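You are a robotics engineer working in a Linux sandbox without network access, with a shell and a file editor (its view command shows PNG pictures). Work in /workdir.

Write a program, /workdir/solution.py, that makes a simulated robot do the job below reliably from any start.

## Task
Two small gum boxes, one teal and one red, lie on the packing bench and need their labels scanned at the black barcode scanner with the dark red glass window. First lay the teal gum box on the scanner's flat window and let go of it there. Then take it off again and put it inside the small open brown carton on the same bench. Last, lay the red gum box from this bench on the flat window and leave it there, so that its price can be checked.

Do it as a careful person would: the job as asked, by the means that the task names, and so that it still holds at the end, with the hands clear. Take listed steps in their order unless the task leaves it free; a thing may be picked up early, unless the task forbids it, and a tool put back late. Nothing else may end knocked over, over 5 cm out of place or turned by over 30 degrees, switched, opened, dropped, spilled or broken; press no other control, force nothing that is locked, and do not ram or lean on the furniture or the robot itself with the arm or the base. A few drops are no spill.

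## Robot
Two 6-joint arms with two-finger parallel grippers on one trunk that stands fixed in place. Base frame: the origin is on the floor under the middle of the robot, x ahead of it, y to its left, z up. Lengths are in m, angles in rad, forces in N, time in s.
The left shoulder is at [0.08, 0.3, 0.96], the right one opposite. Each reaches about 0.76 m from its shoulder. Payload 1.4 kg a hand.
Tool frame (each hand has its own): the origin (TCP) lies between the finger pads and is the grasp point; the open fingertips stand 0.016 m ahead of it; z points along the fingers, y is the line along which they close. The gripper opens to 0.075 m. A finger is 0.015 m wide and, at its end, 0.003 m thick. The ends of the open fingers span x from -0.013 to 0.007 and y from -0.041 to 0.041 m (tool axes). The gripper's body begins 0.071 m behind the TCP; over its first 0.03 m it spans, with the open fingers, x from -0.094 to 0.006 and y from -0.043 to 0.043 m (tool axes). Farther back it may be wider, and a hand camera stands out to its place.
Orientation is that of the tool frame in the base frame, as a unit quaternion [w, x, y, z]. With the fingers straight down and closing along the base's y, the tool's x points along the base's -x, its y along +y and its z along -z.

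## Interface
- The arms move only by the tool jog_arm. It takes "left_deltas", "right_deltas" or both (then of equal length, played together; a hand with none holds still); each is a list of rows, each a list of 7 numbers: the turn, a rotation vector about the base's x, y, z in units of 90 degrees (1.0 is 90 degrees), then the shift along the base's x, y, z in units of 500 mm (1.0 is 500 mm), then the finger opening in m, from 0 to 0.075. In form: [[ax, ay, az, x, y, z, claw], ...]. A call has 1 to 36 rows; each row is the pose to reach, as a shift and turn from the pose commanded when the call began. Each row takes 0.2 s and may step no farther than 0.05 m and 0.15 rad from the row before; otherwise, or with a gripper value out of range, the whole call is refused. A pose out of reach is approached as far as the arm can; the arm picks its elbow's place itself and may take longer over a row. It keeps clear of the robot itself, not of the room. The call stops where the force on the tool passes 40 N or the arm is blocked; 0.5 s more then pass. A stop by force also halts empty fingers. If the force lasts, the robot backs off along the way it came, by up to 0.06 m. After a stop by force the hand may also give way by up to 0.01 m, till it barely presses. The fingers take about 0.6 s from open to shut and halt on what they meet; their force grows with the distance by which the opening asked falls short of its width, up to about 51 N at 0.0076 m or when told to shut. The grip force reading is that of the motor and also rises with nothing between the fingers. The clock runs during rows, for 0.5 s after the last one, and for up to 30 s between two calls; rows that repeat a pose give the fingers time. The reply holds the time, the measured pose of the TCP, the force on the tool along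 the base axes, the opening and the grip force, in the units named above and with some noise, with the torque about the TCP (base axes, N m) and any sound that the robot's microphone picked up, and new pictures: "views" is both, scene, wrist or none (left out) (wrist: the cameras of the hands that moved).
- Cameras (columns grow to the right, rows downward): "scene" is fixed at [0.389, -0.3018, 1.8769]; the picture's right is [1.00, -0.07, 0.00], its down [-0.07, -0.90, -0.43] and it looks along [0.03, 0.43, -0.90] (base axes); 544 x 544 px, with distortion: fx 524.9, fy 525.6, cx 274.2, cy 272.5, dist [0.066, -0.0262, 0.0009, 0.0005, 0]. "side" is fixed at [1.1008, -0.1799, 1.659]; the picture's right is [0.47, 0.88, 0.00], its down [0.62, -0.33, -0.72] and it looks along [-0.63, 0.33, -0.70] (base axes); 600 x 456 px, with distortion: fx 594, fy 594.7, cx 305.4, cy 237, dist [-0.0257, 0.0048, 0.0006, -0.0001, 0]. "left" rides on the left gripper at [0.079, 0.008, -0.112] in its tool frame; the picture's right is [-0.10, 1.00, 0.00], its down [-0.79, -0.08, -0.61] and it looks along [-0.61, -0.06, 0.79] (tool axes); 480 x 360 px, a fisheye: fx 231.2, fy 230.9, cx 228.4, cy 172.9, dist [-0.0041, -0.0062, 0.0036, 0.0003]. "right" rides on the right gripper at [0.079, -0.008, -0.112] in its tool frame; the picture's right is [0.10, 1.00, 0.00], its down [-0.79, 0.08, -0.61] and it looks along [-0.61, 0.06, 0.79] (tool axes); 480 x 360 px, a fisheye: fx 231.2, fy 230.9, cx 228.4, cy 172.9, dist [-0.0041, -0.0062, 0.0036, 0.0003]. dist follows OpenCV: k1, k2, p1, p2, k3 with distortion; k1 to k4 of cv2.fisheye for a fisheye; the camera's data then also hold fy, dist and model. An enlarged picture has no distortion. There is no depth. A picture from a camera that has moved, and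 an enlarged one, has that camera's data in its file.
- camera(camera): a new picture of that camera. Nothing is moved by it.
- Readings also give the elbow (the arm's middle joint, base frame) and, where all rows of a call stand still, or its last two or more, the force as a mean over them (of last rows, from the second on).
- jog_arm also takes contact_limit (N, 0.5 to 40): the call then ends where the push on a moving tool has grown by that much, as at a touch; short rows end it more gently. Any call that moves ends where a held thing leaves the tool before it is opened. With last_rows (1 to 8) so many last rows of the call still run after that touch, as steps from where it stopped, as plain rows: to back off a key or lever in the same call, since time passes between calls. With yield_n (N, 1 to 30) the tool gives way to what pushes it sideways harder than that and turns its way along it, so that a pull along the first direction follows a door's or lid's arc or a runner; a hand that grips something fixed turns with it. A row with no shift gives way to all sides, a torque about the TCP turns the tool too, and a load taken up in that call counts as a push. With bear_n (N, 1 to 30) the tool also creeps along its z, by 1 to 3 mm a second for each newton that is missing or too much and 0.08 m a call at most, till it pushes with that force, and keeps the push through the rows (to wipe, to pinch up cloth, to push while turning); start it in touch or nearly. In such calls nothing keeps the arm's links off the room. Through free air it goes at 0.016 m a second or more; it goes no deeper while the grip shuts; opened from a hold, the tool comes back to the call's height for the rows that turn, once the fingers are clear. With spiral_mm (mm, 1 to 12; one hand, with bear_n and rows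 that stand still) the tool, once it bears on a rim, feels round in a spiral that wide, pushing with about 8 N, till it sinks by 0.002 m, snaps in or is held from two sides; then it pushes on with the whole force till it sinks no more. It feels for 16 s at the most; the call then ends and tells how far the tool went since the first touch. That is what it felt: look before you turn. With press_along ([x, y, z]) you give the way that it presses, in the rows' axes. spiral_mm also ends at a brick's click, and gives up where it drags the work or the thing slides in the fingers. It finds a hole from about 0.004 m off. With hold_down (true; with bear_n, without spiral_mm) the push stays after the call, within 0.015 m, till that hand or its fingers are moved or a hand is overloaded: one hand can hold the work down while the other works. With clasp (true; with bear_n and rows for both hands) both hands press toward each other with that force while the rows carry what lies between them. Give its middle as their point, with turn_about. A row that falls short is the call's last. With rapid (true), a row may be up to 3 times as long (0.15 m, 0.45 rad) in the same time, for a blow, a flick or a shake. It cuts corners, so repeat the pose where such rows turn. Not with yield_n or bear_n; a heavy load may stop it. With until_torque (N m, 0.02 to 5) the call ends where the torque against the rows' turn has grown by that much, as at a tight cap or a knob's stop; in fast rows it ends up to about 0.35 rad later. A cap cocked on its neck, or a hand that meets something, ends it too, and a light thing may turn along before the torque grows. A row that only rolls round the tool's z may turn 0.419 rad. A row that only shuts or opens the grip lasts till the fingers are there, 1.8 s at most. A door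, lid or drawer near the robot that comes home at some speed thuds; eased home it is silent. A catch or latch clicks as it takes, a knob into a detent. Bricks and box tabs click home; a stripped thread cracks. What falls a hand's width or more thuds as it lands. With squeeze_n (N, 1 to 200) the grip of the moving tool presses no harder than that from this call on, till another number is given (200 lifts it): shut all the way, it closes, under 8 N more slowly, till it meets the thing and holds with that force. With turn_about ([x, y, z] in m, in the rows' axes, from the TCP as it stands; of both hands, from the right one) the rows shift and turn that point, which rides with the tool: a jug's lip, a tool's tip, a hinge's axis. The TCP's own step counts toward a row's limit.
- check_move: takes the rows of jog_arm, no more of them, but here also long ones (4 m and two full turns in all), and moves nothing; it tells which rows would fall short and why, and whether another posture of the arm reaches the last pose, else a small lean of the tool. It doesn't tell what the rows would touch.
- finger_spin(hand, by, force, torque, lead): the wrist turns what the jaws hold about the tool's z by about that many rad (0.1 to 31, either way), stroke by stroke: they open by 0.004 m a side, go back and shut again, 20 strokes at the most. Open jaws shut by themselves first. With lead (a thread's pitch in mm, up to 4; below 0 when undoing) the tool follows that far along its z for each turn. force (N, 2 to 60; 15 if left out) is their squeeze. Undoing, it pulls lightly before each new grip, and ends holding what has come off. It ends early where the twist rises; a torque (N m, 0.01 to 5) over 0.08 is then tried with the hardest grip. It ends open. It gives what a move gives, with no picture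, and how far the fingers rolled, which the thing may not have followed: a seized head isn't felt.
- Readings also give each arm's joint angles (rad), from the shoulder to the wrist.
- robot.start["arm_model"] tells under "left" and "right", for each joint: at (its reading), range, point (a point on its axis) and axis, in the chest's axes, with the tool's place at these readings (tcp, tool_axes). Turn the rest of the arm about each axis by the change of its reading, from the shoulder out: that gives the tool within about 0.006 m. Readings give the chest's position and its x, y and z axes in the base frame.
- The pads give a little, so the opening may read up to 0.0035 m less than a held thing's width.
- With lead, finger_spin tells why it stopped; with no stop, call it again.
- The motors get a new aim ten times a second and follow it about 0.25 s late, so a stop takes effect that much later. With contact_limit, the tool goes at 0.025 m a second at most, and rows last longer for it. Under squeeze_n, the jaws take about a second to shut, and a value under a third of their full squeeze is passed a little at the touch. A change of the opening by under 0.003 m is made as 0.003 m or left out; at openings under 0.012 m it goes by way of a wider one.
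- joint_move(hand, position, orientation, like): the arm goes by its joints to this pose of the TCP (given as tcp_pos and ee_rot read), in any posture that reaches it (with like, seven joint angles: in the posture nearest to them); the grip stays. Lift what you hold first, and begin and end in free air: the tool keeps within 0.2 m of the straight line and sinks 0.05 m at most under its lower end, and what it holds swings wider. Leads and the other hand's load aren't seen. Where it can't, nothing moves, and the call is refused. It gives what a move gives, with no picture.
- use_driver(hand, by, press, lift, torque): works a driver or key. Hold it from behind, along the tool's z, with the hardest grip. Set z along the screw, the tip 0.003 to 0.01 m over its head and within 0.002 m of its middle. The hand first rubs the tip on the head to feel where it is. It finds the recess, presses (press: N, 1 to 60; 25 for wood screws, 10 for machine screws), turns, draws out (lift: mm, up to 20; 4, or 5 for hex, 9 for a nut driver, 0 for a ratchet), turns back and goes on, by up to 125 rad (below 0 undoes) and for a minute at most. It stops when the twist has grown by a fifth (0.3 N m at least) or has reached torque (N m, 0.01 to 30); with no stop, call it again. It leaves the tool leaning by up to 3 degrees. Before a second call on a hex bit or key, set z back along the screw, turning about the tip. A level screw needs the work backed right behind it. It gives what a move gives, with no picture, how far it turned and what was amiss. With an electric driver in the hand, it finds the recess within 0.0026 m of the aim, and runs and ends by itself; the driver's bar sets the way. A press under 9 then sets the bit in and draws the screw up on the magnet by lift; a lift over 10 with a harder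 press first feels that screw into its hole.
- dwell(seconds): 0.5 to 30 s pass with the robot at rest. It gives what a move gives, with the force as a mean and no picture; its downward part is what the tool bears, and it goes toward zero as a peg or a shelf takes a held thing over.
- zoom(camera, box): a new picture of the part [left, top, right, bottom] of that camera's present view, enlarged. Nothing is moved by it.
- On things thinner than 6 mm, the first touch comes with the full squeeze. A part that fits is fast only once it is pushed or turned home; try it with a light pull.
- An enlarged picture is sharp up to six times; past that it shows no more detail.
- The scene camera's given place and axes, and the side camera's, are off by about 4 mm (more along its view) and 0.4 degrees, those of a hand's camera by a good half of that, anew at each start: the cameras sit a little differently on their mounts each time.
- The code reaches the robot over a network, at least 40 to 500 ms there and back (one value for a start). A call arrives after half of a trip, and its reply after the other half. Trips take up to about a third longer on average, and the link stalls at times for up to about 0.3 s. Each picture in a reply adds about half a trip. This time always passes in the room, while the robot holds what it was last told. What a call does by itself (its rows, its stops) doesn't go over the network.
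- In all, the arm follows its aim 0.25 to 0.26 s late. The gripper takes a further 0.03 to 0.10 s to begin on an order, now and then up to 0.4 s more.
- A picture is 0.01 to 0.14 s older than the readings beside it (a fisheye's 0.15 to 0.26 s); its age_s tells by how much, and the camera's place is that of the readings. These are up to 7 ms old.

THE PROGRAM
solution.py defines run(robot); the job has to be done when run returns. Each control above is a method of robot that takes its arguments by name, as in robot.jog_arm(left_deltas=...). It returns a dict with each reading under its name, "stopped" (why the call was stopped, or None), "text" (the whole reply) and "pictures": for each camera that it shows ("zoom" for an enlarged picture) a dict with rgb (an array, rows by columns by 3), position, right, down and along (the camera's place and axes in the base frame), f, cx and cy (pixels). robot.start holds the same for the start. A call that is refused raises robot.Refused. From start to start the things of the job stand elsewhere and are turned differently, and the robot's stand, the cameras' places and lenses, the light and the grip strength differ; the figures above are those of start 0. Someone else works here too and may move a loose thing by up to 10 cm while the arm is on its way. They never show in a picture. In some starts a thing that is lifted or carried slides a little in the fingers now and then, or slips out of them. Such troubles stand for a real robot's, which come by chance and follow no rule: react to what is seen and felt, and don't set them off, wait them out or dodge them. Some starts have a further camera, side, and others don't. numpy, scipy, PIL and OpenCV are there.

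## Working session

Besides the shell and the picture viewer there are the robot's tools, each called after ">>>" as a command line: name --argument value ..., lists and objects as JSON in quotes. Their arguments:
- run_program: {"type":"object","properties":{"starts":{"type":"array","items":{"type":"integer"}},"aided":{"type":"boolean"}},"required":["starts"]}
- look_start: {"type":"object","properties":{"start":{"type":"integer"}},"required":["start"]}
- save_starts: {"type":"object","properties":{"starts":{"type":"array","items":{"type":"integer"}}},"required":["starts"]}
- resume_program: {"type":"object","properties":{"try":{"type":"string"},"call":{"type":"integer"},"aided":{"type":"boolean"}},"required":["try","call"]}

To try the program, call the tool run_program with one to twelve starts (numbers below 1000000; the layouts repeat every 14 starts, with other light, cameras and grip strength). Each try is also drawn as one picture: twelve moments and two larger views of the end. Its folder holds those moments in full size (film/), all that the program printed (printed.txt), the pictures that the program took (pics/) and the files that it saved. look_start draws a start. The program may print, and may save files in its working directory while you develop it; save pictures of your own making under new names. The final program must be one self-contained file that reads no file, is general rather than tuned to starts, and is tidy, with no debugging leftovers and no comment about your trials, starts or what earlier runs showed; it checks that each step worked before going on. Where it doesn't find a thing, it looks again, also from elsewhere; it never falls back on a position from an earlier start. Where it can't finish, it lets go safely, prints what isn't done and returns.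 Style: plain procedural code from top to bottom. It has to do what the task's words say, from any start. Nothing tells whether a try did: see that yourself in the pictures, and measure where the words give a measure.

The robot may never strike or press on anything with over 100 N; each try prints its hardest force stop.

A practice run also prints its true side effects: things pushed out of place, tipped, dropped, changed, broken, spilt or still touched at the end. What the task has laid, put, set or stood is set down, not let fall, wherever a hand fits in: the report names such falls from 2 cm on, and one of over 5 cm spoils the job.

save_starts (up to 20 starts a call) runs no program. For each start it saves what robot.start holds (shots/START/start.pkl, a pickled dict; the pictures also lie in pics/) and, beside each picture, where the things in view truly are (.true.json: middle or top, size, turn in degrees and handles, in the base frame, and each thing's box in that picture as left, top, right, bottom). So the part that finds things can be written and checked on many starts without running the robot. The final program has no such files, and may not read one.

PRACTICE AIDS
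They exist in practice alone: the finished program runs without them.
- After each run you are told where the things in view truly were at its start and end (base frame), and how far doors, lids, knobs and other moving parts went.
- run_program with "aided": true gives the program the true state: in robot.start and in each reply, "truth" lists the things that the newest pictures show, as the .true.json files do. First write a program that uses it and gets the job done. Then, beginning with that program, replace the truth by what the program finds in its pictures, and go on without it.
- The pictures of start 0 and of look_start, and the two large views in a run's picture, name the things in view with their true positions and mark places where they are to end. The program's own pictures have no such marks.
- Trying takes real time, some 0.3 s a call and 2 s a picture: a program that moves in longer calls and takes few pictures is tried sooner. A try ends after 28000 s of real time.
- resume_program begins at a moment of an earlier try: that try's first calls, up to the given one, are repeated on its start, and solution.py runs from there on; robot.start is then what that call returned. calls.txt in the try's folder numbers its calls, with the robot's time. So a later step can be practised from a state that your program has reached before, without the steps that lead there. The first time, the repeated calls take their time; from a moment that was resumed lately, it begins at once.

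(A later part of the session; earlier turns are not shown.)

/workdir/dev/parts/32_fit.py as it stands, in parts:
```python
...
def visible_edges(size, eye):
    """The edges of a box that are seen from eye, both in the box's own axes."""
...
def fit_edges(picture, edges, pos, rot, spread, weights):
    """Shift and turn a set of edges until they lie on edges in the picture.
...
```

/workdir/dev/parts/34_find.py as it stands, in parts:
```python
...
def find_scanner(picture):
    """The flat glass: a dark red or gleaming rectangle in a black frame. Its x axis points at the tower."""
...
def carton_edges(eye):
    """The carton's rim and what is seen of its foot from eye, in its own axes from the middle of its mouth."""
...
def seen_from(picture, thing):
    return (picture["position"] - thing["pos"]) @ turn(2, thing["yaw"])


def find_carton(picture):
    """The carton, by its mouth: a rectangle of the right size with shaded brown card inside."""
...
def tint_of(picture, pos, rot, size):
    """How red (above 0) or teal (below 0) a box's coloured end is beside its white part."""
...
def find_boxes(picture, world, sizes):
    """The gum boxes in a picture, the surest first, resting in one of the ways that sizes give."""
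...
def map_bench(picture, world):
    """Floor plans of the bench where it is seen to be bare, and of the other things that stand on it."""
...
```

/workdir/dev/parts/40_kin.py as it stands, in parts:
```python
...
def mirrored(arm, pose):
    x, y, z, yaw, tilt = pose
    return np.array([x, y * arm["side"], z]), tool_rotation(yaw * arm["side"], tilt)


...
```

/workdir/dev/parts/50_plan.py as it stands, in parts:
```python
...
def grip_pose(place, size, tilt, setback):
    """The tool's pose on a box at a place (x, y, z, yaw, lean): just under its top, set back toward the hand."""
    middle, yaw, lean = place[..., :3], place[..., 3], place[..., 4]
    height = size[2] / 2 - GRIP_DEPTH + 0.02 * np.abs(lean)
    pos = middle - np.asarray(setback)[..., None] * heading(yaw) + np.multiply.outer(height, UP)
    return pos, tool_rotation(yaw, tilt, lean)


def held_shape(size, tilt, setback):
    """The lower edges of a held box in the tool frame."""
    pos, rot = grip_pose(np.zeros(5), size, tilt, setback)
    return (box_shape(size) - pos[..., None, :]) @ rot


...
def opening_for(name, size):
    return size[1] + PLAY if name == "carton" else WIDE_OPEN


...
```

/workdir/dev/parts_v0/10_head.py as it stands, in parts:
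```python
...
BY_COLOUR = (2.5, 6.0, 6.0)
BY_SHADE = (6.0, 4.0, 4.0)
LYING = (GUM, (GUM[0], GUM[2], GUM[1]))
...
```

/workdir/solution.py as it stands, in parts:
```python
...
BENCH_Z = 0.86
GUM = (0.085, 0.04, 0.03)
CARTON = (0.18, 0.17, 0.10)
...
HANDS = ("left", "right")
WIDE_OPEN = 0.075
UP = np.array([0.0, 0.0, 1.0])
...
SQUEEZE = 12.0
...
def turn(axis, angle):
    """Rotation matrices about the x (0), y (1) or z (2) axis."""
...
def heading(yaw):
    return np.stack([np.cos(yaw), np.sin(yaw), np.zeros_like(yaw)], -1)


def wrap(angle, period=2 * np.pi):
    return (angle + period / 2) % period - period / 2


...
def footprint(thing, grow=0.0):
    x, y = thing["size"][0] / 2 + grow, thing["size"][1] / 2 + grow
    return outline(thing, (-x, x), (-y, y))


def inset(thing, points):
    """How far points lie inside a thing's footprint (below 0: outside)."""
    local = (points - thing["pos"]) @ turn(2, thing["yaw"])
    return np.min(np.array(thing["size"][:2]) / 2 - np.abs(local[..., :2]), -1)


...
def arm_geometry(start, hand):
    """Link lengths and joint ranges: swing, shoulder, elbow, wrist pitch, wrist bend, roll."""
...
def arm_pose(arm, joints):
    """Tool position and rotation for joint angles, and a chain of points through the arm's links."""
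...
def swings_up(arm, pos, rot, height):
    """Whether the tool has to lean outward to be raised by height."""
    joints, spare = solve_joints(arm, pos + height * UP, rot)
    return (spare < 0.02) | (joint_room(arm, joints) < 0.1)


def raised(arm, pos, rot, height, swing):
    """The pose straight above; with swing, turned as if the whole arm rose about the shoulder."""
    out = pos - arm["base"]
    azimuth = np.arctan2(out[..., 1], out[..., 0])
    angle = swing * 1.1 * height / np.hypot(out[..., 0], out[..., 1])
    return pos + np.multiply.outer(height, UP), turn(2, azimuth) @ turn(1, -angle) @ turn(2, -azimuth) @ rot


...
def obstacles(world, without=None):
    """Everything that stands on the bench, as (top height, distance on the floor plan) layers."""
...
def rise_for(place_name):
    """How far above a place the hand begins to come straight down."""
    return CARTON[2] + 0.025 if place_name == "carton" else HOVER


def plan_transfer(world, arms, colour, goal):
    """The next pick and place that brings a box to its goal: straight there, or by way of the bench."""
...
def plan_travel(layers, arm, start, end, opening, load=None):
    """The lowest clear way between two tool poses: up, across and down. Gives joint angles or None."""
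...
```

```bash
cd /workdir
cat > dev/parts/60_move.py <<'E'


# ---------------------------------------------------------------- moving

def read_pose(reply, hand):
    w, x, y, z = reply[hand + "_ee_rot"]
    return np.array(reply[hand + "_tcp_pos"]), Rotation.from_quat([x, y, z, w]).as_matrix()


def jog(robot, state, hand, poses, **options):
    """Send the hand through the poses. Tells whether it went all the way."""
    while poses:
        origin, frame = state["aim"][hand]
        rows = [[*(Rotation.from_matrix(rot @ frame.T).as_rotvec() / (np.pi / 2)), *((pos - origin) / 0.5),
                 state["opening"][hand]] for pos, rot in poses[:30]]
        state["reply"] = robot.jog_arm(**{hand + "_deltas": np.array(rows).tolist()}, **options)
        if state["reply"]["stopped"]:
            print(f"The {hand} hand stopped: {state['reply']['stopped']}")
            state["aim"][hand] = read_pose(state["reply"], hand)
            return False
        state["aim"][hand], poses = poses[len(rows) - 1], poses[30:]
    return True


def set_fingers(robot, state, hand, opening):
    state["opening"][hand] = opening
    return jog(robot, state, hand, [state["aim"][hand]] * 3, squeeze_n=SQUEEZE)


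def holding(state, hand):
    return state["opening"][hand] == 0 and GUM[2] - 0.007 < state["reply"][hand + "_grip_width"] < GUM[1] + 0.009


def straight(robot, state, hand, pos, rot, stride=0.012):
    """Move the aim in a straight line to a nearby pose."""
    origin, frame = state["aim"][hand]
    twist = Rotation.from_matrix(rot @ frame.T).as_rotvec()
    count = 1 + int(max(np.linalg.norm(pos - origin) / stride, np.linalg.norm(twist) / 0.05))
    poses = [(origin + (pos - origin) * part, Rotation.from_rotvec(twist * part).as_matrix() @ frame)
             for part in np.arange(1, count + 1) / count]
    return jog(robot, state, hand, poses + poses[-1:])


def above(arm, pose, height):
    return raised(arm, *pose, height, swings_up(arm, *pose, height))


def travel(robot, state, hand, layers, end, load=None):
    """Go round or over the obstacles to a pose, starting and stopping softly."""
    arm = state["arms"][hand]
    joints = plan_travel(layers, arm, state["aim"][hand], end, WIDE_OPEN if load is None else GUM[1], load)
    if joints is None:
        print(f"No clear way for the {hand} hand.")
        return False
    pos, rot, _ = arm_pose(arm, joints)
    angles = Rotation.from_matrix(rot[1:] @ rot[:-1].transpose(0, 2, 1)).magnitude()
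    steps = np.maximum(np.linalg.norm(np.diff(pos, axis=0), axis=1) / 0.03, angles / 0.095)
    along = np.concatenate([[0], np.cumsum(steps + 1e-9)])
    count = int(np.ceil(along[-1])) + 2
    speed = np.minimum(np.minimum(np.arange(1, count + 1), np.arange(count, 0, -1)) / 3, 1)
    marks = np.cumsum(speed) / speed.sum() * along[-1]
    pos, rot, _ = arm_pose(arm, np.stack([np.interp(marks, along, column) for column in joints.T], -1))
    return jog(robot, state, hand, list(zip(pos, rot)))


def settle(robot, state, hand, pos, rot):
    """Bring the hand's reading to pos, although friction leaves it short of its aim. Gives what is still missing."""
    aim = pos
    for _ in range(4):
        moved = straight(robot, state, hand, aim, rot)
        miss = pos - read_pose(state["reply"], hand)[0]
        if not moved or np.abs(miss).max() < 0.003:
            break
        aim = pos + np.clip(aim + miss - pos, -0.018, 0.018)
    return miss


def park(robot, state, hand, layers):
    """Lift the empty hand above everything on the bench and take it out of the cameras' way."""
    arm, (pos, _) = state["arms"][hand], state["aim"][hand]
    if pos[2] < BENCH_Z + CARTON[2] + 0.04:
        straight(robot, state, hand, *above(arm, state["aim"][hand], BENCH_Z + CARTON[2] + 0.05 - pos[2]), 0.02)
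    state["opening"][hand] = WIDE_OPEN
    return travel(robot, state, hand, layers, mirrored(arm, PARKED)) or travel(robot, state, hand, [], mirrored(arm, PARKED))
E
cat > dev/parts/70_survey.py <<'E'


# ---------------------------------------------------------------- looking

def take(robot, camera):
    return robot.camera(camera=camera)["pictures"][camera]


def pictures_from_all_sides(robot, state, world):
    """Yield a picture of each fixed camera, and then pictures that the hands take over the bench."""
    for camera in ("scene", "side"):
        if camera in robot.start["pictures"]:
            yield take(robot, camera)
    for pose in LOOKOUTS:
        for hand, arm in state["arms"].items():
            layers = obstacles(world) if "bench" in world else []
            picture = take(robot, hand) if travel(robot, state, hand, layers, mirrored(arm, pose)) else None
            park(robot, state, hand, layers)
            if picture:
                yield picture


def name_boxes(found, known):
    """Tell teal from red by the tint and, since glare can wash that out, by where each was last."""
    def redness(box):
        return box["tint"] + sum(0.3 * REDNESS[colour] for colour, last in known.items()
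                                 if np.linalg.norm(box["pos"] - last["pos"]) < 0.035)

    if len(found) > 1:
        return dict(zip(("teal", "red"), sorted(found[:2], key=redness)))
    return {"red" if redness(box) > 0 else "teal": box for box in found}


def survey(robot, state, world, colour):
    """Bring the world up to date, looking from more sides until the box of this colour is found."""
    known, pictures, searched, found, carton = world["boxes"], [], 0, [], None
    for picture in pictures_from_all_sides(robot, state, world):
        pictures.append(picture)
        carton = carton or find_carton(picture)
        world["carton"] = carton or world["carton"]
        world["scanner"] = world["scanner"] or find_scanner(picture)
        if not (world["carton"] and world["scanner"]):
            continue
        for box in (box for picture in pictures[searched:] for box in find_boxes(picture, world, LYING)):
            if all(np.linalg.norm(box["pos"] - other["pos"]) > 0.035 for other in found):
                found.append(box)
        searched = len(pictures)
        hidden = [{**box, "tint": REDNESS[name], "laid": False} for name, box in known.items()
                  if (box.get("laid") or inset(world["carton"], box["pos"]) > 0)
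                  and all(np.linalg.norm(box["pos"] - other["pos"]) > 0.035 for other in found)]
        world["boxes"] = name_boxes(found + hidden, known)
        world["bench"], world["clutter"] = map_bench(pictures[0], world)
        if colour in world["boxes"]:
            return True
    return False


def close_look(picture, tcp, thing, edges, weights):
    """Fit a level thing in a hand's picture, and give it where the hand's readings will meet it.

    The wrist truly stands a few degrees off its readings, so the thing seems to slant by as much."""
    pos, rot, support = fit_edges(picture, edges, thing["pos"], turn(2, thing["yaw"]),
                                  (0.01, 0.01, 0.007, 0.05, 0.05, 0.07), weights)
    yaw = np.arctan2(rot[1, 0] - rot[0, 1], rot[0, 0] + rot[1, 1])
    slant = rot @ turn(2, -yaw)
    return {**thing, "pos": tcp + (pos - tcp) @ slant, "yaw": yaw, "slant": slant, "support": support,
            "tint": tint_of(picture, pos, rot, thing["size"])}


def look_at_box(robot, state, hand, box):
    """The box as the hand's camera sees it, if it is about where it is expected."""
    picture, tcp = take(robot, hand), read_pose(state["reply"], hand)[0]
    seen = close_look(picture, tcp, box, visible_edges(box["size"], seen_from(picture, box)), BY_COLOUR)
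    return seen if seen["support"] > 0.6 and np.linalg.norm(seen["pos"] - box["pos"]) < 0.035 else None


def look_at_carton(robot, state, hand, carton):
    """The carton as the hand's camera sees it, if it is about where it is expected."""
    picture, tcp = take(robot, hand), read_pose(state["reply"], hand)[0]
    seen = close_look(picture, tcp, carton, carton_edges(seen_from(picture, carton)), BY_SHADE)
    return seen if seen["support"] > 0.5 and np.linalg.norm(seen["pos"] - carton["pos"]) < 0.035 else None
E
cat > dev/parts/80_job.py <<'E'


# ---------------------------------------------------------------- picking and putting

def offset_at(state, hand, name):
    """How far the hand's readings lie from the fixed cameras' figures at a place, as far as that is known."""
    return state["offset"].get((hand, name), 0.7 * state["offset"].get((hand, "bench"), np.zeros(3)))


def viewing_pose(arm, name, place, pose):
    """The pose above a grip from which the hand's camera sees the box; far out, it also draws back."""
    pos, rot = above(arm, pose, rise_for(name))
    return pos - (0.025 if name == "scanner" else 0.0) * heading(place[3]), rot


def pick(robot, state, world, plan):
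    """Take up the box. Tells whether it hangs in the fingers."""
    hand, colour, source, size = plan["hand"], plan["colour"], plan["source"], plan["size"]
    arm, box, offset = state["arms"][hand], world["boxes"][colour], offset_at(state, hand, source)
    place = plan["pick"] + (*offset, 0, 0)
    pose = grip_pose(place, size, plan["pick_tilt"], plan["setback"])
    state["opening"][hand] = opening_for(source, size)
    if not travel(robot, state, hand, obstacles(world), viewing_pose(arm, source, place, pose)):
        return False

    seen = look_at_box(robot, state, hand, {**box, "pos": place[:3]})
    if seen is None:
        print(f"The {colour} box is not where it was seen.")
        return False
    if seen["tint"] * REDNESS[colour] < -0.25:
        print(f"This is not the {colour} box.")
        world["boxes"] = {other: {**box, "laid": True} for other in REDNESS if other != colour}
        return False
    state["offset"][hand, source] = seen["pos"] - box["pos"]
    place = np.array([*seen["pos"], place[3] + wrap(seen["yaw"] - box["yaw"]), place[4]])
    pos, rot = grip_pose(place, size, plan["pick_tilt"], plan["setback"])
    plan["slant"] = seen["slant"]
    pose = pos, plan["slant"] @ rot

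    if not straight(robot, state, hand, *above(arm, pose, rise_for(source) - 0.015)):
        return False
    miss = settle(robot, state, hand, *pose)
    if np.linalg.norm(miss) > 0.009:
        print(f"The fingers don't get round the {colour} box.")
        return False
    set_fingers(robot, state, hand, 0.0)
    if not holding(state, hand):
        print(f"The fingers missed the {colour} box.")
        set_fingers(robot, state, hand, opening_for(source, size))
        return False
    return straight(robot, state, hand, *above(arm, pose, rise_for(source))) and holding(state, hand)


def lower(robot, state, hand, pos, rot):
    """Lower a held box by feel until it is borne near pos, then take the pressure off it."""
    settle(robot, state, hand, pos + 0.018 * UP, rot)
    heights = [read_pose(state["reply"], hand)[0][2]]
    while holding(state, hand) and len(heights) < 16:
        aim = state["aim"][hand][0] - 0.004 * UP
        straight(robot, state, hand, aim, rot)
        heights.append(read_pose(state["reply"], hand)[0][2])
        lag = heights[-1] - aim[2]
        if len(heights) > 3 and heights[-4] - heights[-1] < 0.003 and lag > 0.012:
            straight(robot, state, hand, aim + (lag - 0.004) * UP, rot)
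            return holding(state, hand) and heights[-1] < pos[2] + 0.025
    return False


def put(robot, state, world, plan, name, place, tilt):
    """Carry the held box to a place, set it down and let go. Tells whether it was set down there."""
    hand, colour, size = plan["hand"], plan["colour"], plan["size"]
    arm, offset = state["arms"][hand], offset_at(state, hand, name)
    pos, rot = grip_pose(place, size, tilt, plan["setback"])
    rot = plan["slant"] @ rot
    load = held_shape(size, plan["pick_tilt"], plan["setback"])
    if not travel(robot, state, hand, obstacles(world, without=colour),
                  above(arm, (pos + offset, rot), rise_for(name)), load):
        return False

    if name == "carton":
        seen = look_at_carton(robot, state, hand, {**world["carton"], "pos": world["carton"]["pos"] + offset})
        if seen is None:
            print("The carton is not where it was seen.")
            return False
        offset = seen["pos"] - world["carton"]["pos"]
        settle(robot, state, hand, *above(arm, (pos + offset, rot), rise_for(name) - 0.01))
    pose = pos + offset, rot
    if not lower(robot, state, hand, *pose):
        straight(robot, state, hand, *above(arm, pose, rise_for(name)))
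        return False

    set_fingers(robot, state, hand, opening_for(name, size))
    straight(robot, state, hand, *above(arm, pose, rise_for(name)))
    straight(robot, state, hand, *viewing_pose(arm, name, place, pose))
    seen = look_at_box(robot, state, hand, {"pos": place[:3] + offset, "yaw": place[3], "size": size})
    world["boxes"][colour] = ({**seen, "pos": seen["pos"] - offset, "laid": True} if seen
                              else {"pos": place[:3], "yaw": place[3], "size": size})
    return True


def transfer(robot, state, world, plan):
    """One pick and place, ending with the hand empty and parked. Tells whether the box was set down as planned."""
    hand = plan["hand"]
    done = pick(robot, state, world, plan) and put(robot, state, world, plan, plan["target"], plan["put"], plan["put_tilt"])
    if holding(state, hand):
        put(robot, state, world, plan, plan["source"], plan["pick"], plan["pick_tilt"])
    park(robot, state, hand, obstacles(world, without=plan["colour"]))
    return done


# ---------------------------------------------------------------- the job

def at_goal(world, colour, goal):
    """Whether a box lies wholly on the scanner's glass, or in the carton."""
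    box = world["boxes"][colour]
    return inset(world[goal], footprint(box) if goal == "scanner" else box["pos"]).min() > -0.003


def do_step(robot, state, world, colour, goal):
    """Bring a box to its goal, and see that it lies there."""
    set_down = False
    for attempt in range(ATTEMPTS + 1):
        if (attempt or colour not in world["boxes"]) and not survey(robot, state, world, colour):
            print(f"The {colour} box, the scanner or the carton is not to be found.")
            continue
        if set_down and at_goal(world, colour, goal):
            return True
        plan = plan_transfer(world, state["arms"], colour, goal)
        if plan is None:
            print(f"Neither hand can take the {colour} box to the {goal}.")
        elif attempt < ATTEMPTS:
            set_down = transfer(robot, state, world, plan) and plan["target"] == goal
    return False


def run(robot):
    start = robot.start
    state = {"arms": {hand: arm_geometry(start, hand) for hand in HANDS},
             "aim": {hand: read_pose(start, hand) for hand in HANDS},
             "opening": {hand: WIDE_OPEN for hand in HANDS},
             "offset": {}, "reply": start}
    world = {"scanner": None, "carton": None, "boxes": {}}
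    for hand in HANDS:
        park(robot, state, hand, [])
    for number, (colour, goal) in enumerate(STEPS):
        if not do_step(robot, state, world, colour, goal):
            print("Not done:", ", ".join(f"{colour} box to the {goal}" for colour, goal in STEPS[number:]))
            return
        print(f"The {colour} box lies {'on' if goal == 'scanner' else 'in'} the {goal}.")
E
cat > dev/debug.py <<'E'


# ================= development tail (not part of the final program)
import pickle as _pk, time as _time
np.set_printoptions(precision=3, suppress=True, linewidth=220)
_LOG = []
_T = {"truth": []}
def _mm(v): return np.rint(np.asarray(v) * 1000).astype(int)
def _box(b): return None if b is None else f"{_mm(b['pos'])} {np.degrees(wrap(b['yaw'])):.0f} h{b['size'][-1]} s{b.get('support', 0):.2f} t{b.get('tint', 0):.2f}" + (f" slant {np.degrees(Rotation.from_matrix(b['slant']).as_rotvec()).round(1)}" if 'slant' in b else '') + (' laid' if b.get('laid') else '')
def _tr(): return ' | '.join(f"{t['name'][:3]} {_mm(t.get('centre', t.get('top')))} {t['yaw']:.0f}/{t.get('tilt', 0):.0f}" for t in _T['truth'] if t['name'] in ('gum box', 'order carton'))
def _wrap(name, after):
    f = globals()[name]
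    def g(*a, **k):
        r = f(*a, **k); after(r, *a, **k); return r
    globals()[name] = g
def take(robot, camera):
    r = robot.camera(camera=camera); _T['truth'] = r.get('truth', [])
    _LOG.append({'cam': camera, 'pic': r['pictures'][camera], 'truth': _T['truth'], 't': r.get('t')})
    return r['pictures'][camera]
def _a_jog(r, robot, state, hand, poses, **k):
    rep = state['reply']; p, R = read_pose(rep, hand); a, A = state['aim'][hand]
    print(f"      t={rep['t']:.0f} {hand[0]} n={len(poses)} aim {_mm(a)} err {_mm(p - a)} z {p[2]*1000:.1f} rot {np.degrees(Rotation.from_matrix(R @ A.T).as_rotvec()).round(0)} F {np.round(rep[hand + '_ft_force'])} w {rep[hand + '_grip_width']*1000:.1f} f {rep[hand + '_finger_force']:.0f}" + (' TEXT ' + rep['text'][:300].replace('\n', ' / ') if rep['stopped'] or 'reach' in rep['text'] or 'sound' in rep['text'] or 'heard' in rep['text'] else ''))
_wrap('jog', _a_jog)
_wrap('survey', lambda r, robot, state, world, colour: print(f"SURVEY #{len(_LOG)-1}", r, *(f"\n   {k}: {_box(v)}" for k, v in (('scanner', world['scanner']), ('carton', world['carton']), *world['boxes'].items())), '\n   truth', _tr()))
_wrap('plan_transfer', lambda p, *a: print('PLAN', p and f"{p['colour']} {p['hand']} {p['source']}->{p['target']} cost {p['cost']:.1f} s {p['setback']} pick {np.degrees(wrap(p['pick'][3])):.0f}/{np.degrees(p['pick_tilt']):.0f} lean {np.degrees(p['pick'][4]):.0f} put {_mm(p['put'][:3])} {np.degrees(wrap(p['put'][3])):.0f}/{np.degrees(p['put_tilt']):.0f}"))
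def _a_look(r, picture, tcp, thing, *a):
    _LOG[-1].setdefault('looks', []).append((tcp, thing, r))
    print(f"   LOOK #{len(_LOG)-1} {_box(r)} shift {_mm(r['pos'] - thing['pos'])} {np.degrees(wrap(r['yaw'] - thing['yaw'])):.0f}  truth {_tr()}")
_wrap('close_look', _a_look)
for _n in ('pick', 'lower', 'put'): _wrap(_n, lambda r, *a, _n=_n: print('  ', _n.upper(), r))
_run = run
def run(robot):
    try: _run(robot)
    finally: _pk.dump(_LOG, open('log.pkl', 'wb'))
E
cat > dev/build.sh <<'E'
#!/bin/bash
# usage: build.sh [debug [extra files]]
cd /workdir; cat dev/parts/*.py > solution.py
if [ "$1" = debug ]; then shift; cat dev/debug.py "$@" >> solution.py; fi
python3 -c "import ast;ast.parse(open('/workdir/solution.py').read())" && wc -l solution.py
E
chmod +x dev/build.sh; dev/build.sh debug
```

```text
1072 solution.py
```

>>> run_program --starts '[3]' --aided true

```text
start 3: the program ran to its end; ended at 233 s after 124 calls; force stops 0; side effects: none; picture: runs/008_start3/film.png
truly, at the start (base frame, m): gum box middle [0.338, 0.059, 0.875], turned 65.0 degrees; price checker window top [0.772, 0.285, 0.9], turned -86.0 degrees; order carton top [0.55, -0.067, 0.863], turned -157.0 degrees; gum box middle [0.487, 0.186, 0.875], turned -62.0 degrees; order carton middle [0.55, -0.067, 0.91], turned -157.0 degrees; turkish delight box middle [0.63, 0.48, 0.88], turned -90.0 degrees; turkish delight box middle [0.63, 0.68, 0.88], turned -90.0 degrees
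truly, at the end (base frame, m): gum box middle [0.545, -0.073, 0.879], turned -158.0 degrees; price checker window top [0.772, 0.285, 0.9], turned -86.0 degrees; order carton top [0.55, -0.067, 0.863], turned -157.0 degrees; gum box middle [0.76, 0.313, 0.915], turned 7.0 degrees; biscuit pack middle [0.42, 0.75, 0.891], turned -90.0 degrees; turkish delight box middle [0.63, 0.48, 0.88], turned -90.0 degrees
truly, parts that move: date coder power switch turns from 0 (shut) to 90 (open) degrees: 0 at the start, 0 to 0 on the way, 0 at the end; date coder lever turns from 42 (shut) to -3 (open) degrees: 42 at the start, 42 to 42 on the way, 42 at the end; tape feeder tape roll turns from 0 (shut) to 360 (open) degrees: 0 at the start, 0 to 0 on the way, 0 at the end; tape feeder lever turns from 0 (shut) to 70 (open) degrees: -0 at the start, -0 to -0 on the way, -0 at the end
0.9 rot [ 0. -0.  0.] F [1. 0. 0.] w 39.2 f 13
      t=205 l n=7 aim [476 202 943] err [ -3  -1 -11] z 931.6 rot [0. 1. 0.] F [ 0.  1. -4.] w 39.2 f 14
   PICK True
      t=209 l n=16 aim [736 314 988] err [-4 -2 -3] z 985.1 rot [ 0.  1. -0.] F [-16.  -0.  -3.] w 39.2 f 13
      t=210 l n=5 aim [736 314 946] err [-4 -2 -1] z 945.5 rot [ 0.  0. -0.] F [-9. -1. -2.] w 39.2 f 13
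      t=211 l n=2 aim [740 315 947] err [-3 -2 -1] z 945.9 rot [ 0.  0. -0.] F [-10.  -0.  -3.] w 39.2 f 14
      t=212 l n=2 aim [740 315 943] err [-3 -2  1] z 943.4 rot [ 0.  0. -0.] F [-6.  0. -0.] w 39.2 f 13
      t=214 l n=2 aim [740 315 939] err [-3 -1  1] z 939.8 rot [ 0.  0. -0.] F [-10.  -0.  -0.] w 39.2 f 14
      t=214 l n=2 aim [740 315 935] err [-2  0  3] z 937.1 rot [ 0.  0. -0.] F [1. 0. 2.] w 39.2 f 13
      t=216 l n=2 aim [740 315 931] err [-3 -1  1] z 931.6 rot [ 0.  1. -0.] F [-1. -1.  0.] w 39.2 f 13
      t=217 l n=2 aim [740 315 927] err [-2 -1  4] z 930.1 rot [ 0.  0. -0.] F [ 0. -0.  1.] w 39.2 f 14
      t=218 l n=2 aim [740 315 923] err [-1 -1  6] z 928.3 rot [ 0. -0. -0.] F [ 1. -0.  2.] w 39.2 f 14
      t=219 l n=2 aim [740 315 919] err [ 0 -1 10] z 928.1 rot [ 0. -1. -0.] F [2. 0. 3.] w 39.2 f 13
      t=220 l n=2 aim [740 315 915] err [ 1 -1 14] z 928.2 rot [ 0. -1. -0.] F [1. 0. 2.] w 39.2 f 14
      t=221 l n=2 aim [740 315 924] err [-1 -1  4] z 928.2 rot [ 0. -0. -0.] F [-7. -0.  1.] w 39.2 f 13
   LOWER True
      t=223 l n=3 aim [740 315 924] err [-1 -1  4] z 928.6 rot [ 0. -0. -0.] F [0. 0. 0.] w 75.0 f 0
      t=225 l n=7 aim [736 314 988] err [  1   0 -13] z 975.2 rot [ 0.  1. -0.] F [ 6.  0. -1.] w 75.0 f 0
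      t=227 l n=4 aim [711 312 988] err [  0   0 -10] z 977.6 rot [ 0.  1. -0.] F [ 7.  0. -0.] w 75.0 f 0
   LOOK #14 [764 311 928] 7 h0.03 s0.89 t0.00 slant [-0.8  4.1 -0. ] shift [ 4 -4  6] 2  truth gum [545 -73 879] -158/0 | ord [550 -67 863] -157/0 | gum [760 313 915] 7/0 | ord [550 -67 910] -157/0
   PUT True
      t=228 l n=3 aim [ 711  312 1010] err [  0   1 -12] z 997.5 rot [ 0.  1. -0.] F [ 4.  0. -2.] w 75.0 f 0
      t=233 l n=20 aim [ 260  460 1040] err [ 3  1 -1] z 1038.9 rot [ 0.  0. -0.] F [5. 2. 2.] w 75.0 f 0
SURVEY #15 True 
   scanner: [780 295 900] 4 h0.15 s0.78 t0.00 
   carton: [558 -58 960] -157 h0.1 s0.94 t0.00 
   teal: [554 -65 878] 24 h0.03 s0.90 t-0.29 
   red: [770 323 915] 8 h0.03 s0.96 t0.82 
   truth gum [545 -73 879] -158/0 | ord [550 -67 863] -157/0 | gum [760 313 915] 7/0
The red box lies on the scanner.
```

```bash
cd /workdir; cut -c1-210 runs/008_start3/printed.txt | head -150
```

```text
      t=3 l n=10 aim [ 398  298 1010] err [ 0 -1 -4] z 1005.8 rot [-0.  1. -0.] F [3. 0. 0.] w 75.0 f 0
      t=5 l n=10 aim [ 260  460 1040] err [ 0 -1 -3] z 1037.4 rot [-0.  0. -0.] F [4. 2. 2.] w 75.0 f 0
      t=8 r n=10 aim [ 398 -302 1010] err [-1 -1 -5] z 1005.0 rot [ 0.  1. -0.] F [ 1. -0. -2.] w 75.0 f 0
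      t=11 r n=10 aim [ 260 -460 1040] err [ 0  2 -3] z 1036.6 rot [ 0.  0. -0.] F [-1.  0. -4.] w 75.0 f 0
SURVEY #0 True 
   scanner: [780 295 900] 4 h0.15 s0.78 t0.00 
   carton: [558 -58 960] -157 h0.1 s0.94 t0.00 
   teal: [347  66 875] 66 h0.03 s0.91 t-0.50 
   red: [496 196 875] 118 h0.03 s0.80 t0.30 
   truth gum [338  59 875] 65/0 | ord [550 -67 863] -157/0 | gum [487 186 875] -62/0
PLAN teal left bench->scanner cost 2.9 s 0.024 pick -114/48 lean 0 put [768 329 915] 5/58
      t=21 l n=30 aim [357  88 941] err [2 2 3] z 943.6 rot [ 0. -0.  0.] F [1. 0. 1.] w 75.0 f 0
   LOOK #1 [336  55 876] 64 h0.03 s0.92 t-0.32 slant [-2.9  0.4 -0. ] shift [-10 -12   1] -1  truth gum [338  59 875] 65/0 | ord [550 -67 863] -157/0 | gum [487 186 875] -62/0 | ord [550 -67 910] -157/0
      t=22 l n=3 aim [347  76 927] err [2 2 1] z 928.2 rot [ 0. -0.  0.] F [ 2. -0.  2.] w 75.0 f 0
      t=24 l n=5 aim [347  76 882] err [2 1 3] z 885.5 rot [ 0. -1.  0.] F [ 2. -0.  3.] w 75.0 f 0
      t=25 l n=2 aim [345  75 879] err [4 2 3] z 882.2 rot [ 0. -1. -0.] F [ 0. -0.  2.] w 75.0 f 0
      t=29 l n=3 aim [345  75 879] err [2 1 1] z 880.2 rot [ 0. -0.  0.] F [0. 0. 2.] w 39.3 f 13
      t=31 l n=7 aim [347  76 942] err [-2  2 -8] z 934.0 rot [ 1.  1. -0.] F [ 0.  0. -2.] w 39.3 f 14
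   PICK True
      t=37 l n=28 aim [736 319 982] err [-2 -1  4] z 986.2 rot [ 0. -0. -0.] F [ 2. -0.  2.] w 39.3 f 13
      t=39 l n=5 aim [736 319 940] err [-2  0  0] z 939.6 rot [ 0.  0. -0.] F [-10.  -1.  -2.] w 39.3 f 13
      t=40 l n=2 aim [736 319 936] err [-1 -1  4] z 939.9 rot [ 0.  0. -0.] F [1. 0. 2.] w 39.3 f 13
      t=41 l n=2 aim [736 319 932] err [-1  0  3] z 934.6 rot [ 0.  0. -0.] F [0. 0. 2.] w 39.3 f 13
      t=42 l n=2 aim [736 319 928] err [-2  0  0] z 927.8 rot [ 0.  1. -0.] F [-2.  0.  1.] w 39.3 f 13
      t=43 l n=2 aim [736 319 924] err [0 0 4] z 927.8 rot [ 0.  0. -0.] F [ 4. -0.  2.] w 39.3 f 13
      t=44 l n=2 aim [736 319 920] err [4 0 7] z 927.0 rot [ 0. -1. -0.] F [ 7. -0.  3.] w 39.2 f 13
      t=45 l n=2 aim [736 319 916] err [ 5  0 10] z 926.4 rot [ 0. -2. -0.] F [ 8. -0.  4.] w 39.2 f 13
      t=46 l n=2 aim [736 319 912] err [ 5  0 14] z 926.1 rot [ 0. -2. -0.] F [ 7. -0.  4.] w 39.2 f 13
      t=47 l n=2 aim [736 319 922] err [3 0 4] z 926.5 rot [ 0. -1. -0.] F [-4.  1. -2.] w 39.2 f 13
   LOWER True
      t=49 l n=3 aim [736 319 922] err [4 0 5] z 927.0 rot [ 0. -2. -0.] F [3. 0. 0.] w 75.0 f 0
      t=51 l n=6 aim [736 319 982] err [  1   1 -11] z 971.3 rot [ 0.  1. -0.] F [13.  0.  2.] w 75.0 f 0
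      t=52 l n=4 aim [712 316 982] err [  0   1 -10] z 971.8 rot [ 0.  1. -0.] F [ 8.  0. -0.] w 75.0 f 0
   LOOK #2 [766 315 923] 5 h0.03 s0.95 t-0.15 slant [ 0.1 -3.1 -0. ] shift [ 5 -6  7] -0  truth gum [765 317 915] -174/0 | ord [550 -67 863] -157/0 | gum [487 186 875] -62/0 | ord [550 -67 910] -157/0
   PUT True
      t=54 l n=3 aim [ 712  316 1010] err [  1   1 -11] z 998.7 rot [ 0.  1. -0.] F [-6.  0. -4.] w 75.0 f 0
      t=58 l n=19 aim [ 260  460 1040] err [ 3  1 -1] z 1038.9 rot [ 0.  0. -0.] F [3. 3. 3.] w 75.0 f 0
SURVEY #3 True 
   scanner: [780 295 900] 4 h0.15 s0.78 t0.00 
   carton: [558 -58 960] -157 h0.1 s0.94 t0.00 
   teal: [774 327 915] 6 h0.03 s0.97 t-0.50 
   red: [496 196 875] 118 h0.03 s0.81 t0.32 
   truth gum [765 317 915] -174/0 | ord [550 -67 863] -157/0 | gum [487 186 875] -62/0
The teal box lies on the scanner.
PLAN teal left scanner->bench cost 7.4 s 0.024 pick 6/61 lean 0 put [420  80 875] 15/48
      t=69 l n=20 aim [718 314 982] err [-2  2  4] z 985.6 rot [ 0.  0. -0.] F [-1. -0.  1.] w 75.0 f 0
   LOOK #4 [767 314 922] 5 h0.03 s0.96 t-0.27 slant [-0.1 -3.4  0. ] shift [ 0 -5  6] -1  truth gum [765 317 915] -174/0 | ord [550 -67 863] -157/0 | gum [487 186 875] -62/0 | ord [550 -67 910] -157/0
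      t=71 l n=4 aim [743 312 973] err [1 1 7] z 979.8 rot [ 0. -1.  1.] F [-10.   0.  -2.] w 75.0 f 0
      t=72 l n=5 aim [743 312 928] err [ 1  1 10] z 938.2 rot [ 0. -0.  0.] F [-8.  0.  2.] w 75.0 f 0
      t=73 l n=2 aim [742 311 918] err [ 2  2 10] z 927.8 rot [ 0. -1.  0.] F [0. 1. 2.] w 75.0 f 0
      t=77 l n=3 aim [742 311 918] err [1 1 6] z 924.0 rot [ 0. -0.  0.] F [-6.  1. -1.] w 39.3 f 12
      t=79 l n=7 aim [743 312 988] err [ -3   1 -21] z 966.9 rot [0. 2. 0.] F [ 0.  0. -3.] w 39.3 f 13
   PICK True
      t=84 l n=21 aim [387  62 942] err [-1 -1  3] z 945.1 rot [-0.  1. -1.] F [ 0. -0.  1.] w 39.3 f 13
      t=86 l n=5 aim [387  62 900] err [-1 -1  3] z 903.1 rot [-0.  1. -1.] F [-1.  0.  1.] w 39.3 f 13
      t=87 l n=2 aim [387  62 896] err [-2 -1  2] z 898.6 rot [-0.  1. -1.] F [-1. -1.  2.] w 39.3 f 13
      t=88 l n=2 aim [387  62 892] err [-1 -2  3] z 895.2 rot [-0.  1. -1.] F [ 0. -0.  1.] w 39.3 f 13
      t=89 l n=2 aim [387  62 888] err [-1 -2  2] z 890.1 rot [-0.  1. -1.] F [-0.  0.  2.] w 39.3 f 13
      t=90 l n=2 aim [387  62 884] err [ 1 -3  5] z 889.3 rot [-1.  0. -1.] F [-1. -0.  2.] w 39.3 f 12
      t=91 l n=2 aim [387  62 880] err [ 2 -3  8] z 888.3 rot [-1. -0. -0.] F [-2.  1.  3.] w 39.3 f 13
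      t=92 l n=2 aim [387  62 876] err [ 4 -3 10] z 886.7 rot [-1. -1. -0.] F [-0.  0.  3.] w 39.3 f 13
      t=93 l n=2 aim [387  62 872] err [ 5 -4 12] z 884.4 rot [-1. -2.  0.] F [ 1. -4.  4.] w 39.2 f 13
      t=94 l n=2 aim [387  62 868] err [ 6 -4 14] z 882.6 rot [-1. -2.  0.] F [-0. -0.  4.] w 39.2 f 12
      t=95 l n=2 aim [387  62 864] err [ 7 -4 14] z 878.4 rot [-1. -2.  0.] F [-1.  0.  5.] w 39.2 f 13
      t=96 l n=2 aim [387  62 860] err [ 7 -4 17] z 877.3 rot [-1. -2.  0.] F [-1. -1.  6.] w 39.2 f 12
      t=98 l n=2 aim [387  62 856] err [ 8 -4 20] z 876.9 rot [-1. -3.  0.] F [-2. -2.  8.] w 39.3 f 13
      t=98 l n=2 aim [387  62 852] err [ 9 -4 24] z 876.3 rot [-1. -3.  0.] F [-2.  1.  8.] w 39.2 f 13
      t=100 l n=3 aim [387  62 872] err [ 8 -3  6] z 877.8 rot [-1. -3.  0.] F [ 1. -1. -1.] w 39.2 f 13
   LOWER True
      t=101 l n=3 aim [387  62 872] err [ 8 -7  6] z 877.8 rot [-1. -3.  0.] F [ 2. -2. -0.] w 74.9 f 0
      t=103 l n=7 aim [387  62 942] err [ 0  3 -6] z 936.4 rot [ 1.  0. -0.] F [-1. -1. -2.] w 75.0 f 0
      t=104 l n=2 aim [387  62 942] err [ 0  3 -6] z 936.5 rot [ 1.  0. -0.] F [ 2. -0. -2.] w 75.0 f 0
   LOOK #5 [419  63 875] 16 h0.03 s0.92 t-0.26 slant [-2.  -0.8 -0. ] shift [10 -5 -1] 1  truth gum [418  70 875] -164/0 | ord [550 -67 863] -157/0 | gum [487 186 875] -62/0 | ord [550 -67 910] -157/0
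   PUT True
      t=106 l n=5 aim [ 387   62 1010] err [ 0  1 -5] z 1005.0 rot [ 1.  0. -0.] F [ 2. -2. -2.] w 75.0 f 0
      t=111 l n=18 aim [ 260  460 1040] err [ 0  0 -5] z 1035.3 rot [ 0.  1. -0.] F [-1. -1. -3.] w 75.0 f 0
SURVEY #6 True 
   scanner: [780 295 900] 4 h0.15 s0.78 t0.00 
   carton: [558 -58 960] -157 h0.1 s0.94 t0.00 
   teal: [427  78 875] 16 h0.03 s0.82 t-0.09 
   red: [496 196 875] 117 h0.03 s0.80 t0.32 
   truth gum [418  70 875] -164/0 | ord [550 -67 863] -157/0 | gum [487 186 875] -62/0
PLAN teal right bench->carton cost 1.4 s 0.012 pick 16/24 lean 0 put [539 -66 878] 23/24
      t=120 r n=27 aim [416  75 941] err [-1  0  5] z 946.3 rot [ 1. -0.  0.] F [-2. -1. -0.] w 75.0 f 0
   LOOK #7 [419  78 880] 17 h0.03 s0.92 t-0.59 slant [ 0.3 -1.9  0. ] shift [-8 -1  5] 1  truth gum [406 107 875] -167/0 | ord [550 -67 863] -157/0 | gum [487 186 875] -62/0 | ord [550 -67 910] -157/0
      t=122 r n=4 aim [408  74 931] err [0 0 4] z 935.0 rot [ 1. -0. -1.] F [-2. -4. -1.] w 75.0 f 0
      t=124 r n=5 aim [408  74 886] err [ 5  6 24] z 909.9 rot [ 3. -2. -1.] F [4. 5. 9.] w 74.9 f 0
      t=125 r n=3 aim [403  68 868] err [ 8 11 41] z 908.4 rot [ 5. -3. -0.] F [ 1.  2. 12.] w 74.9 f 0
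      t=126 r n=2 aim [399  63 868] err [13 16 40] z 907.9 rot [ 6. -4. -1.] F [ 2.  2. 12.] w 74.9 f 0
      t=127 r n=2 aim [395  58 868] err [16 21 40] z 907.4 rot [ 6. -5. -1.] F [1. 2. 9.] w 75.0 f 0
The fingers don't get round the teal box.
   PICK False
      t=130 r n=9 aim [ 395   58 1010] err [ 1 -1 -7] z 1003.4 rot [-0.  1. -0.] F [2. 2. 0.] w 75.0 f 0
      t=135 r n=23 aim [ 260 -460 1040] err [ 4 -1 -2] z 1038.5 rot [-0.  0. -0.] F [ 4. -2.  3.] w 75.0 f 0
SURVEY #8 True 
   scanner: [780 295 900] 4 h0.15 s0.78 t0.00 
   carton: [558 -58 960] -157 h0.1 s0.94 t0.00 
   teal: [407 129 875] 12 h0.03 s0.82 t-0.03 
   red: [496 196 875] 118 h0.03 s0.80 t0.34 
   truth gum [399 121 875] -169/0 | ord [550 -67 863] -157/0 | gum [487 186 875] -62/0
PLAN teal right bench->carton cost 1.8 s 0.024 pick 12/24 lean 0 put [549 -62 878] 23/24
      t=145 r n=28 aim [375 124 946] err [0 1 8] z 953.4 rot [ 1. -0.  0.] F [ 0. -1.  1.] w 75.0 f 0
   LOOK #9 [400 128 880] 13 h0.03 s0.92 t-0.57 slant [ 1.1 -2.1 -0. ] shift [1 0 1] 1  truth gum [399 121 875] -169/0 | ord [550 -67 863] -157/0 | gum [487 186 875] -62/0 | ord [550 -67 910] -157/0
      t=146 r n=3 aim [377 123 931] err [-1  0 -1] z 930.6 rot [ 0.  1. -0.] F [0. 3. 1.] w 75.0 f 0
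      t=148 r n=5 aim [377 123 886] err [0 1 4] z 890.7 rot [ 0. -0.  0.] F [2. 2. 1.] w 75.0 f 0
      t=149 r n=2 aim [377 122 882] err [-1  1  3] z 885.5 rot [0. 0. 0.] F [-2. -4. -0.] w 75.0 f 0
      t=153 r n=3 aim [377 122 882] err [0 0 3] z 885.2 rot [ 0. -0. -0.] F [-3. -3.  0.] w 39.3 f 12
      t=155 r n=7 aim [377 123 946] err [ -1  -2 -15] z 931.0 rot [-2.  1.  0.] F [ 2.  2. -2.] w 39.3 f 13
   PICK True
      t=159 r n=14 aim [ 522  -72 1013] err [ -2   0 -10] z 1003.2 rot [-1.  2. -0.] F [6. 4. 2.] w 39.3 f 13
   LOOK #10 [557 -65 965] -154 h0.1 s0.89 t0.06 slant [ 0.6 -1.2 -0. ] shift [ 4 -6  1] 3  truth gum [ 538  -66 1001] -159/13 | ord [550 -67 863] -157/0 | gum [487 186 875] -62/0 | ord [550 -67 910] -157/0
      t=160 r n=2 aim [ 526  -78 1004] err [-4  0 -5] z 999.4 rot [-0.  1. -0.] F [1. 1. 0.] w 39.3 f 13
      t=161 r n=2 aim [ 529  -79 1009] err [-4  0  0] z 1008.4 rot [-0.  0. -0.] F [-4. -1. -1.] w 39.3 f 13
      t=162 r n=2 aim [ 529  -79 1004] err [-3  1  3] z 1007.5 rot [ 0. -0. -0.] F [0. 0. 1.] w 39.3 f 13
      t=163 r n=2 aim [ 529  -79 1001] err [-3  1  2] z 1002.7 rot [-0.  0. -0.] F [2. 1. 2.] w 39.3 f 13
      t=166 r n=9 aim [526 -78 907] err [-3  0  1] z 907.9 rot [-0.  0. -0.] F [-4. -2. -1.] w 39.3 f 13
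      t=167 r n=2 aim [526 -78 903] err [-1  0  5] z 907.8 rot [ 0.  0. -0.] F [-1.  0.  0.] w 39.3 f 13
      t=168 r n=2 aim [526 -78 899] err [-1  0  6] z 904.5 rot [ 0.  0. -0.] F [-1.  0.  1.] w 39.3 f 12
      t=169 r n=2 aim [526 -78 895] err [-1  0  6] z 901.1 rot [ 0. -0. -0.] F [0. 1. 2.] w 39.3 f 12
      t=170 r n=2 aim [526 -78 891] err [-2  0  5] z 896.2 rot [ 0.  0. -0.] F [-0.  0.  1.] w 39.3 f 12
      t=171 r n=2 aim [526 -78 887] err [-2  0  6] z 892.5 rot [ 0.  0. -0.] F [0. 0. 1.] w 39.3 f 13
      t=172 r n=2 aim [526 -78 883] err [-1  0  4] z 887.2 rot [ 0.  0. -0.] F [-1. -0.  1.] w 39.3 f 13
      t=173 r n=2 aim [526 -78 879] err [0 0 6] z 885.1 rot [ 0. -0. -0.] F [-0.  0.  2.] w 39.3 f 12
      t=174 r n=2 aim [526 -78 875] err [-1  1 10] z 884.9 rot [ 0. -0. -0.] F [0. 1. 3.] w 39.3 f 13
      t=175 r n=2 aim [526 -78 871] err [ 0  1 14] z 884.6 rot [ 0. -0. -0.] F [4. 2. 7.] w 39.3 f 13
      t=176 r n=2 aim [526 -78 881] err [0 0 5] z 885.3 rot [ 0. -0. -0.] F [-3. -1. -2.] w 39.3 f 13
   LOWER True
      t=178 r n=3 aim [526 -78 881] err [0 0 5] z 885.2 rot [ 0. -0. -0.] F [-4. -1. -1.] w 56.3 f 0
      t=181 r n=13 aim [ 526  -78 1014] err [ -1  -1 -11] z 1003.3 rot [-1.  1. -0.] F [ 0.  0. -3.] w 56.3 f 0
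      t=182 r n=2 aim [ 526  -78 1014] err [ -1  -1 -11] z 1003.4 rot [-1.  1. -0.] F [ 1.  0. -2.] w 56.3 f 0
   LOOK #11 [535 -76 886] 22 h0.03 s0.54 t-0.24 slant [ 1.  -3.7 -0. ] shift [-13  -7   3] -1  truth gum [545 -73 879] -158/0 | ord [550 -67 863] -157/0 | gum [487 186 875] -62/0 | ord [550 -67 910] -157/0
   PUT True
      t=187 r n=20 aim [ 260 -460 1040] err [ 2 -1  0] z 1039.6 rot [-0. -0. -0.] F [-1.  2. -1.] w 75.0 f 0
SURVEY #12 True 
   scanner: [780 295 900] 4 h0.15 s0.78 t0.00 
   carton: [558 -59 960] -158 h0.1 s0.94 t0.00 
   teal: [554 -65 878] 23 h0.03 s0.90 t-0.29 
   red: [496 195 875] 118 h0.03 s0.81 t0.30 
   truth gum [545 -73 879] -158/0 | ord [550 -67 863] -157/0 | gum [487 186 875] -62/0
The teal box lies in the carton.
PLAN red left bench->scanner cost 2.6 s 0.024 pick -62/48 lean 0 put [768 329 915] 5/58
      t=195 l n=21 aim [475 205 942] err [1 3 4] z 946.4 rot [ 0. -0.  1.] F [2. 1. 3.] w 75.0 f 0
   LOOK #13 [487 181 877] 117 h0.03 s0.91 t0.40 slant [-2.  -1.9  0. ] shift [ 1 -3  0] -1  truth gum [545 -73 879] -158/0 | ord [550 -67 863] -157/0 | gum [487 186 875] -62/0 | ord [550 -67 910] -157/0
      t=196 l n=3 aim [476 202 928] err [1 1 5] z 932.9 rot [ 0. -0.  0.] F [1. 0. 2.] w 75.0 f 0
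      t=198 l n=5 aim [476 202 883] err [2 1 5] z 887.4 rot [ 0. -0.  0.] F [0. 0. 2.] w 75.0 f 0
      t=199 l n=2 aim [475 201 878] err [1 1 4] z 882.1 rot [ 0. -0.  0.] F [0. 0. 1.] w 75.0 f 0
      t=203 l n=3 aim [475 201 878] err [2 0 3] z 880.9 rot [ 0. -0.  0.] F [1. 0. 0.] w 39.2 f 13
      t=205 l n=7 aim [476 202 943] err [ -3  -1 -11] z 931.6 rot [0. 1. 0.] F [ 0.  1. -4.] w 39.2 f 14
   PICK True
      t=209 l n=16 aim [736 314 988] err [-4 -2 -3] z 985.1 rot [ 0.  1. -0.] F [-16.  -0.  -3.] w 39.2 f 13
```

View /workdir/runs/008_start3/film.png

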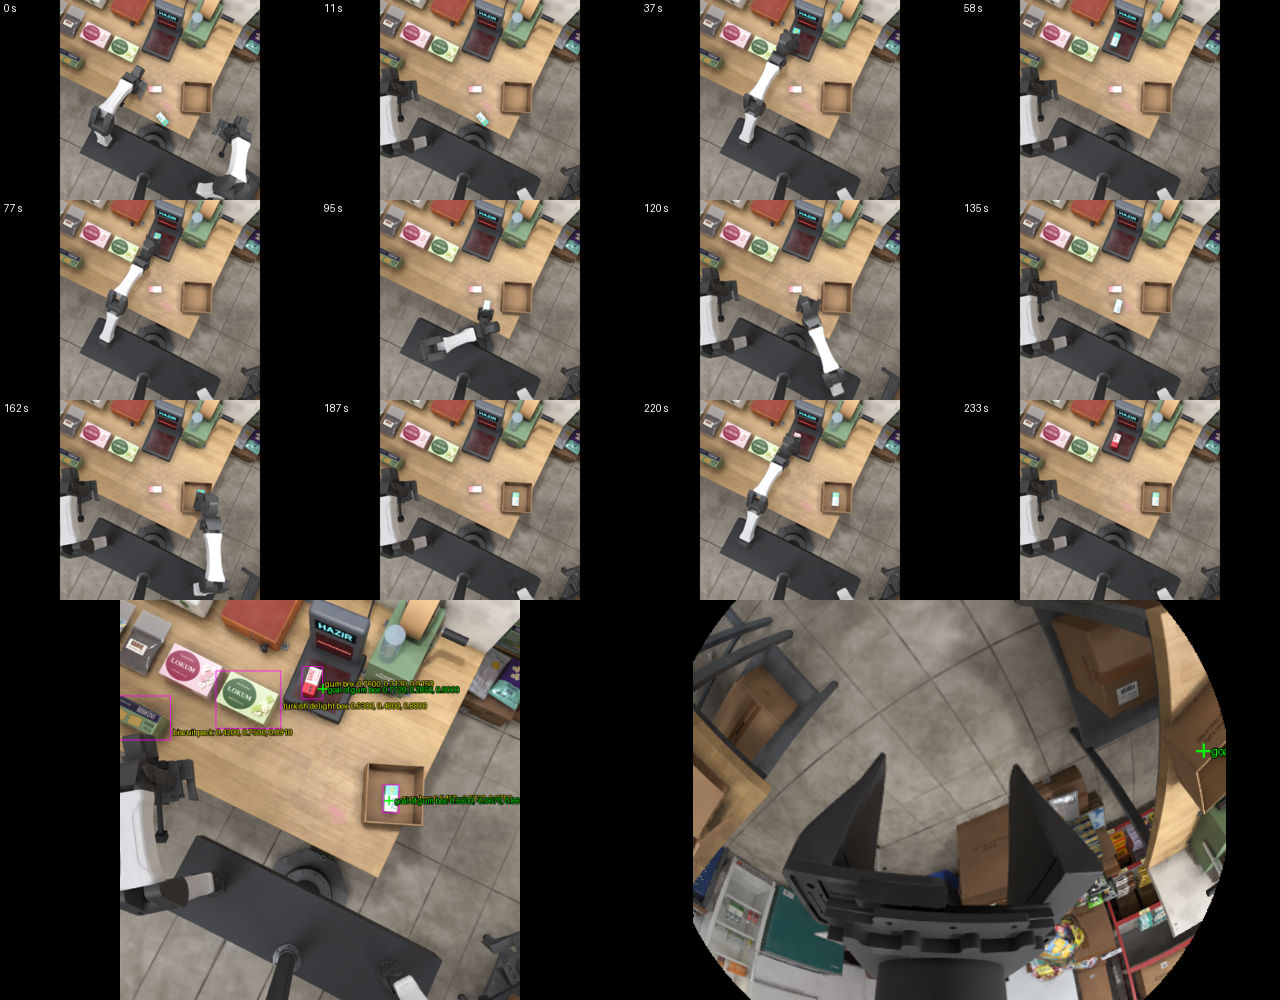

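```bash
cd /workdir; python3 - <<'E'
s=open('dev/debug.py').read()
s=s.replace("_LOG = []\n","""_LOG = []
import builtins as _b
_F = open('dbg.txt', 'w')
def print(*a):
    _b.print(*a, file=_F, flush=True)
    if a and str(a[0])[:1].isupper() and not str(a[0]).startswith(('SURVEY', 'PLAN')): _b.print(*a)
""")
open('dev/debug.py','w').write(s)
E
dev/build.sh debug
```

```text
1077 solution.py
```

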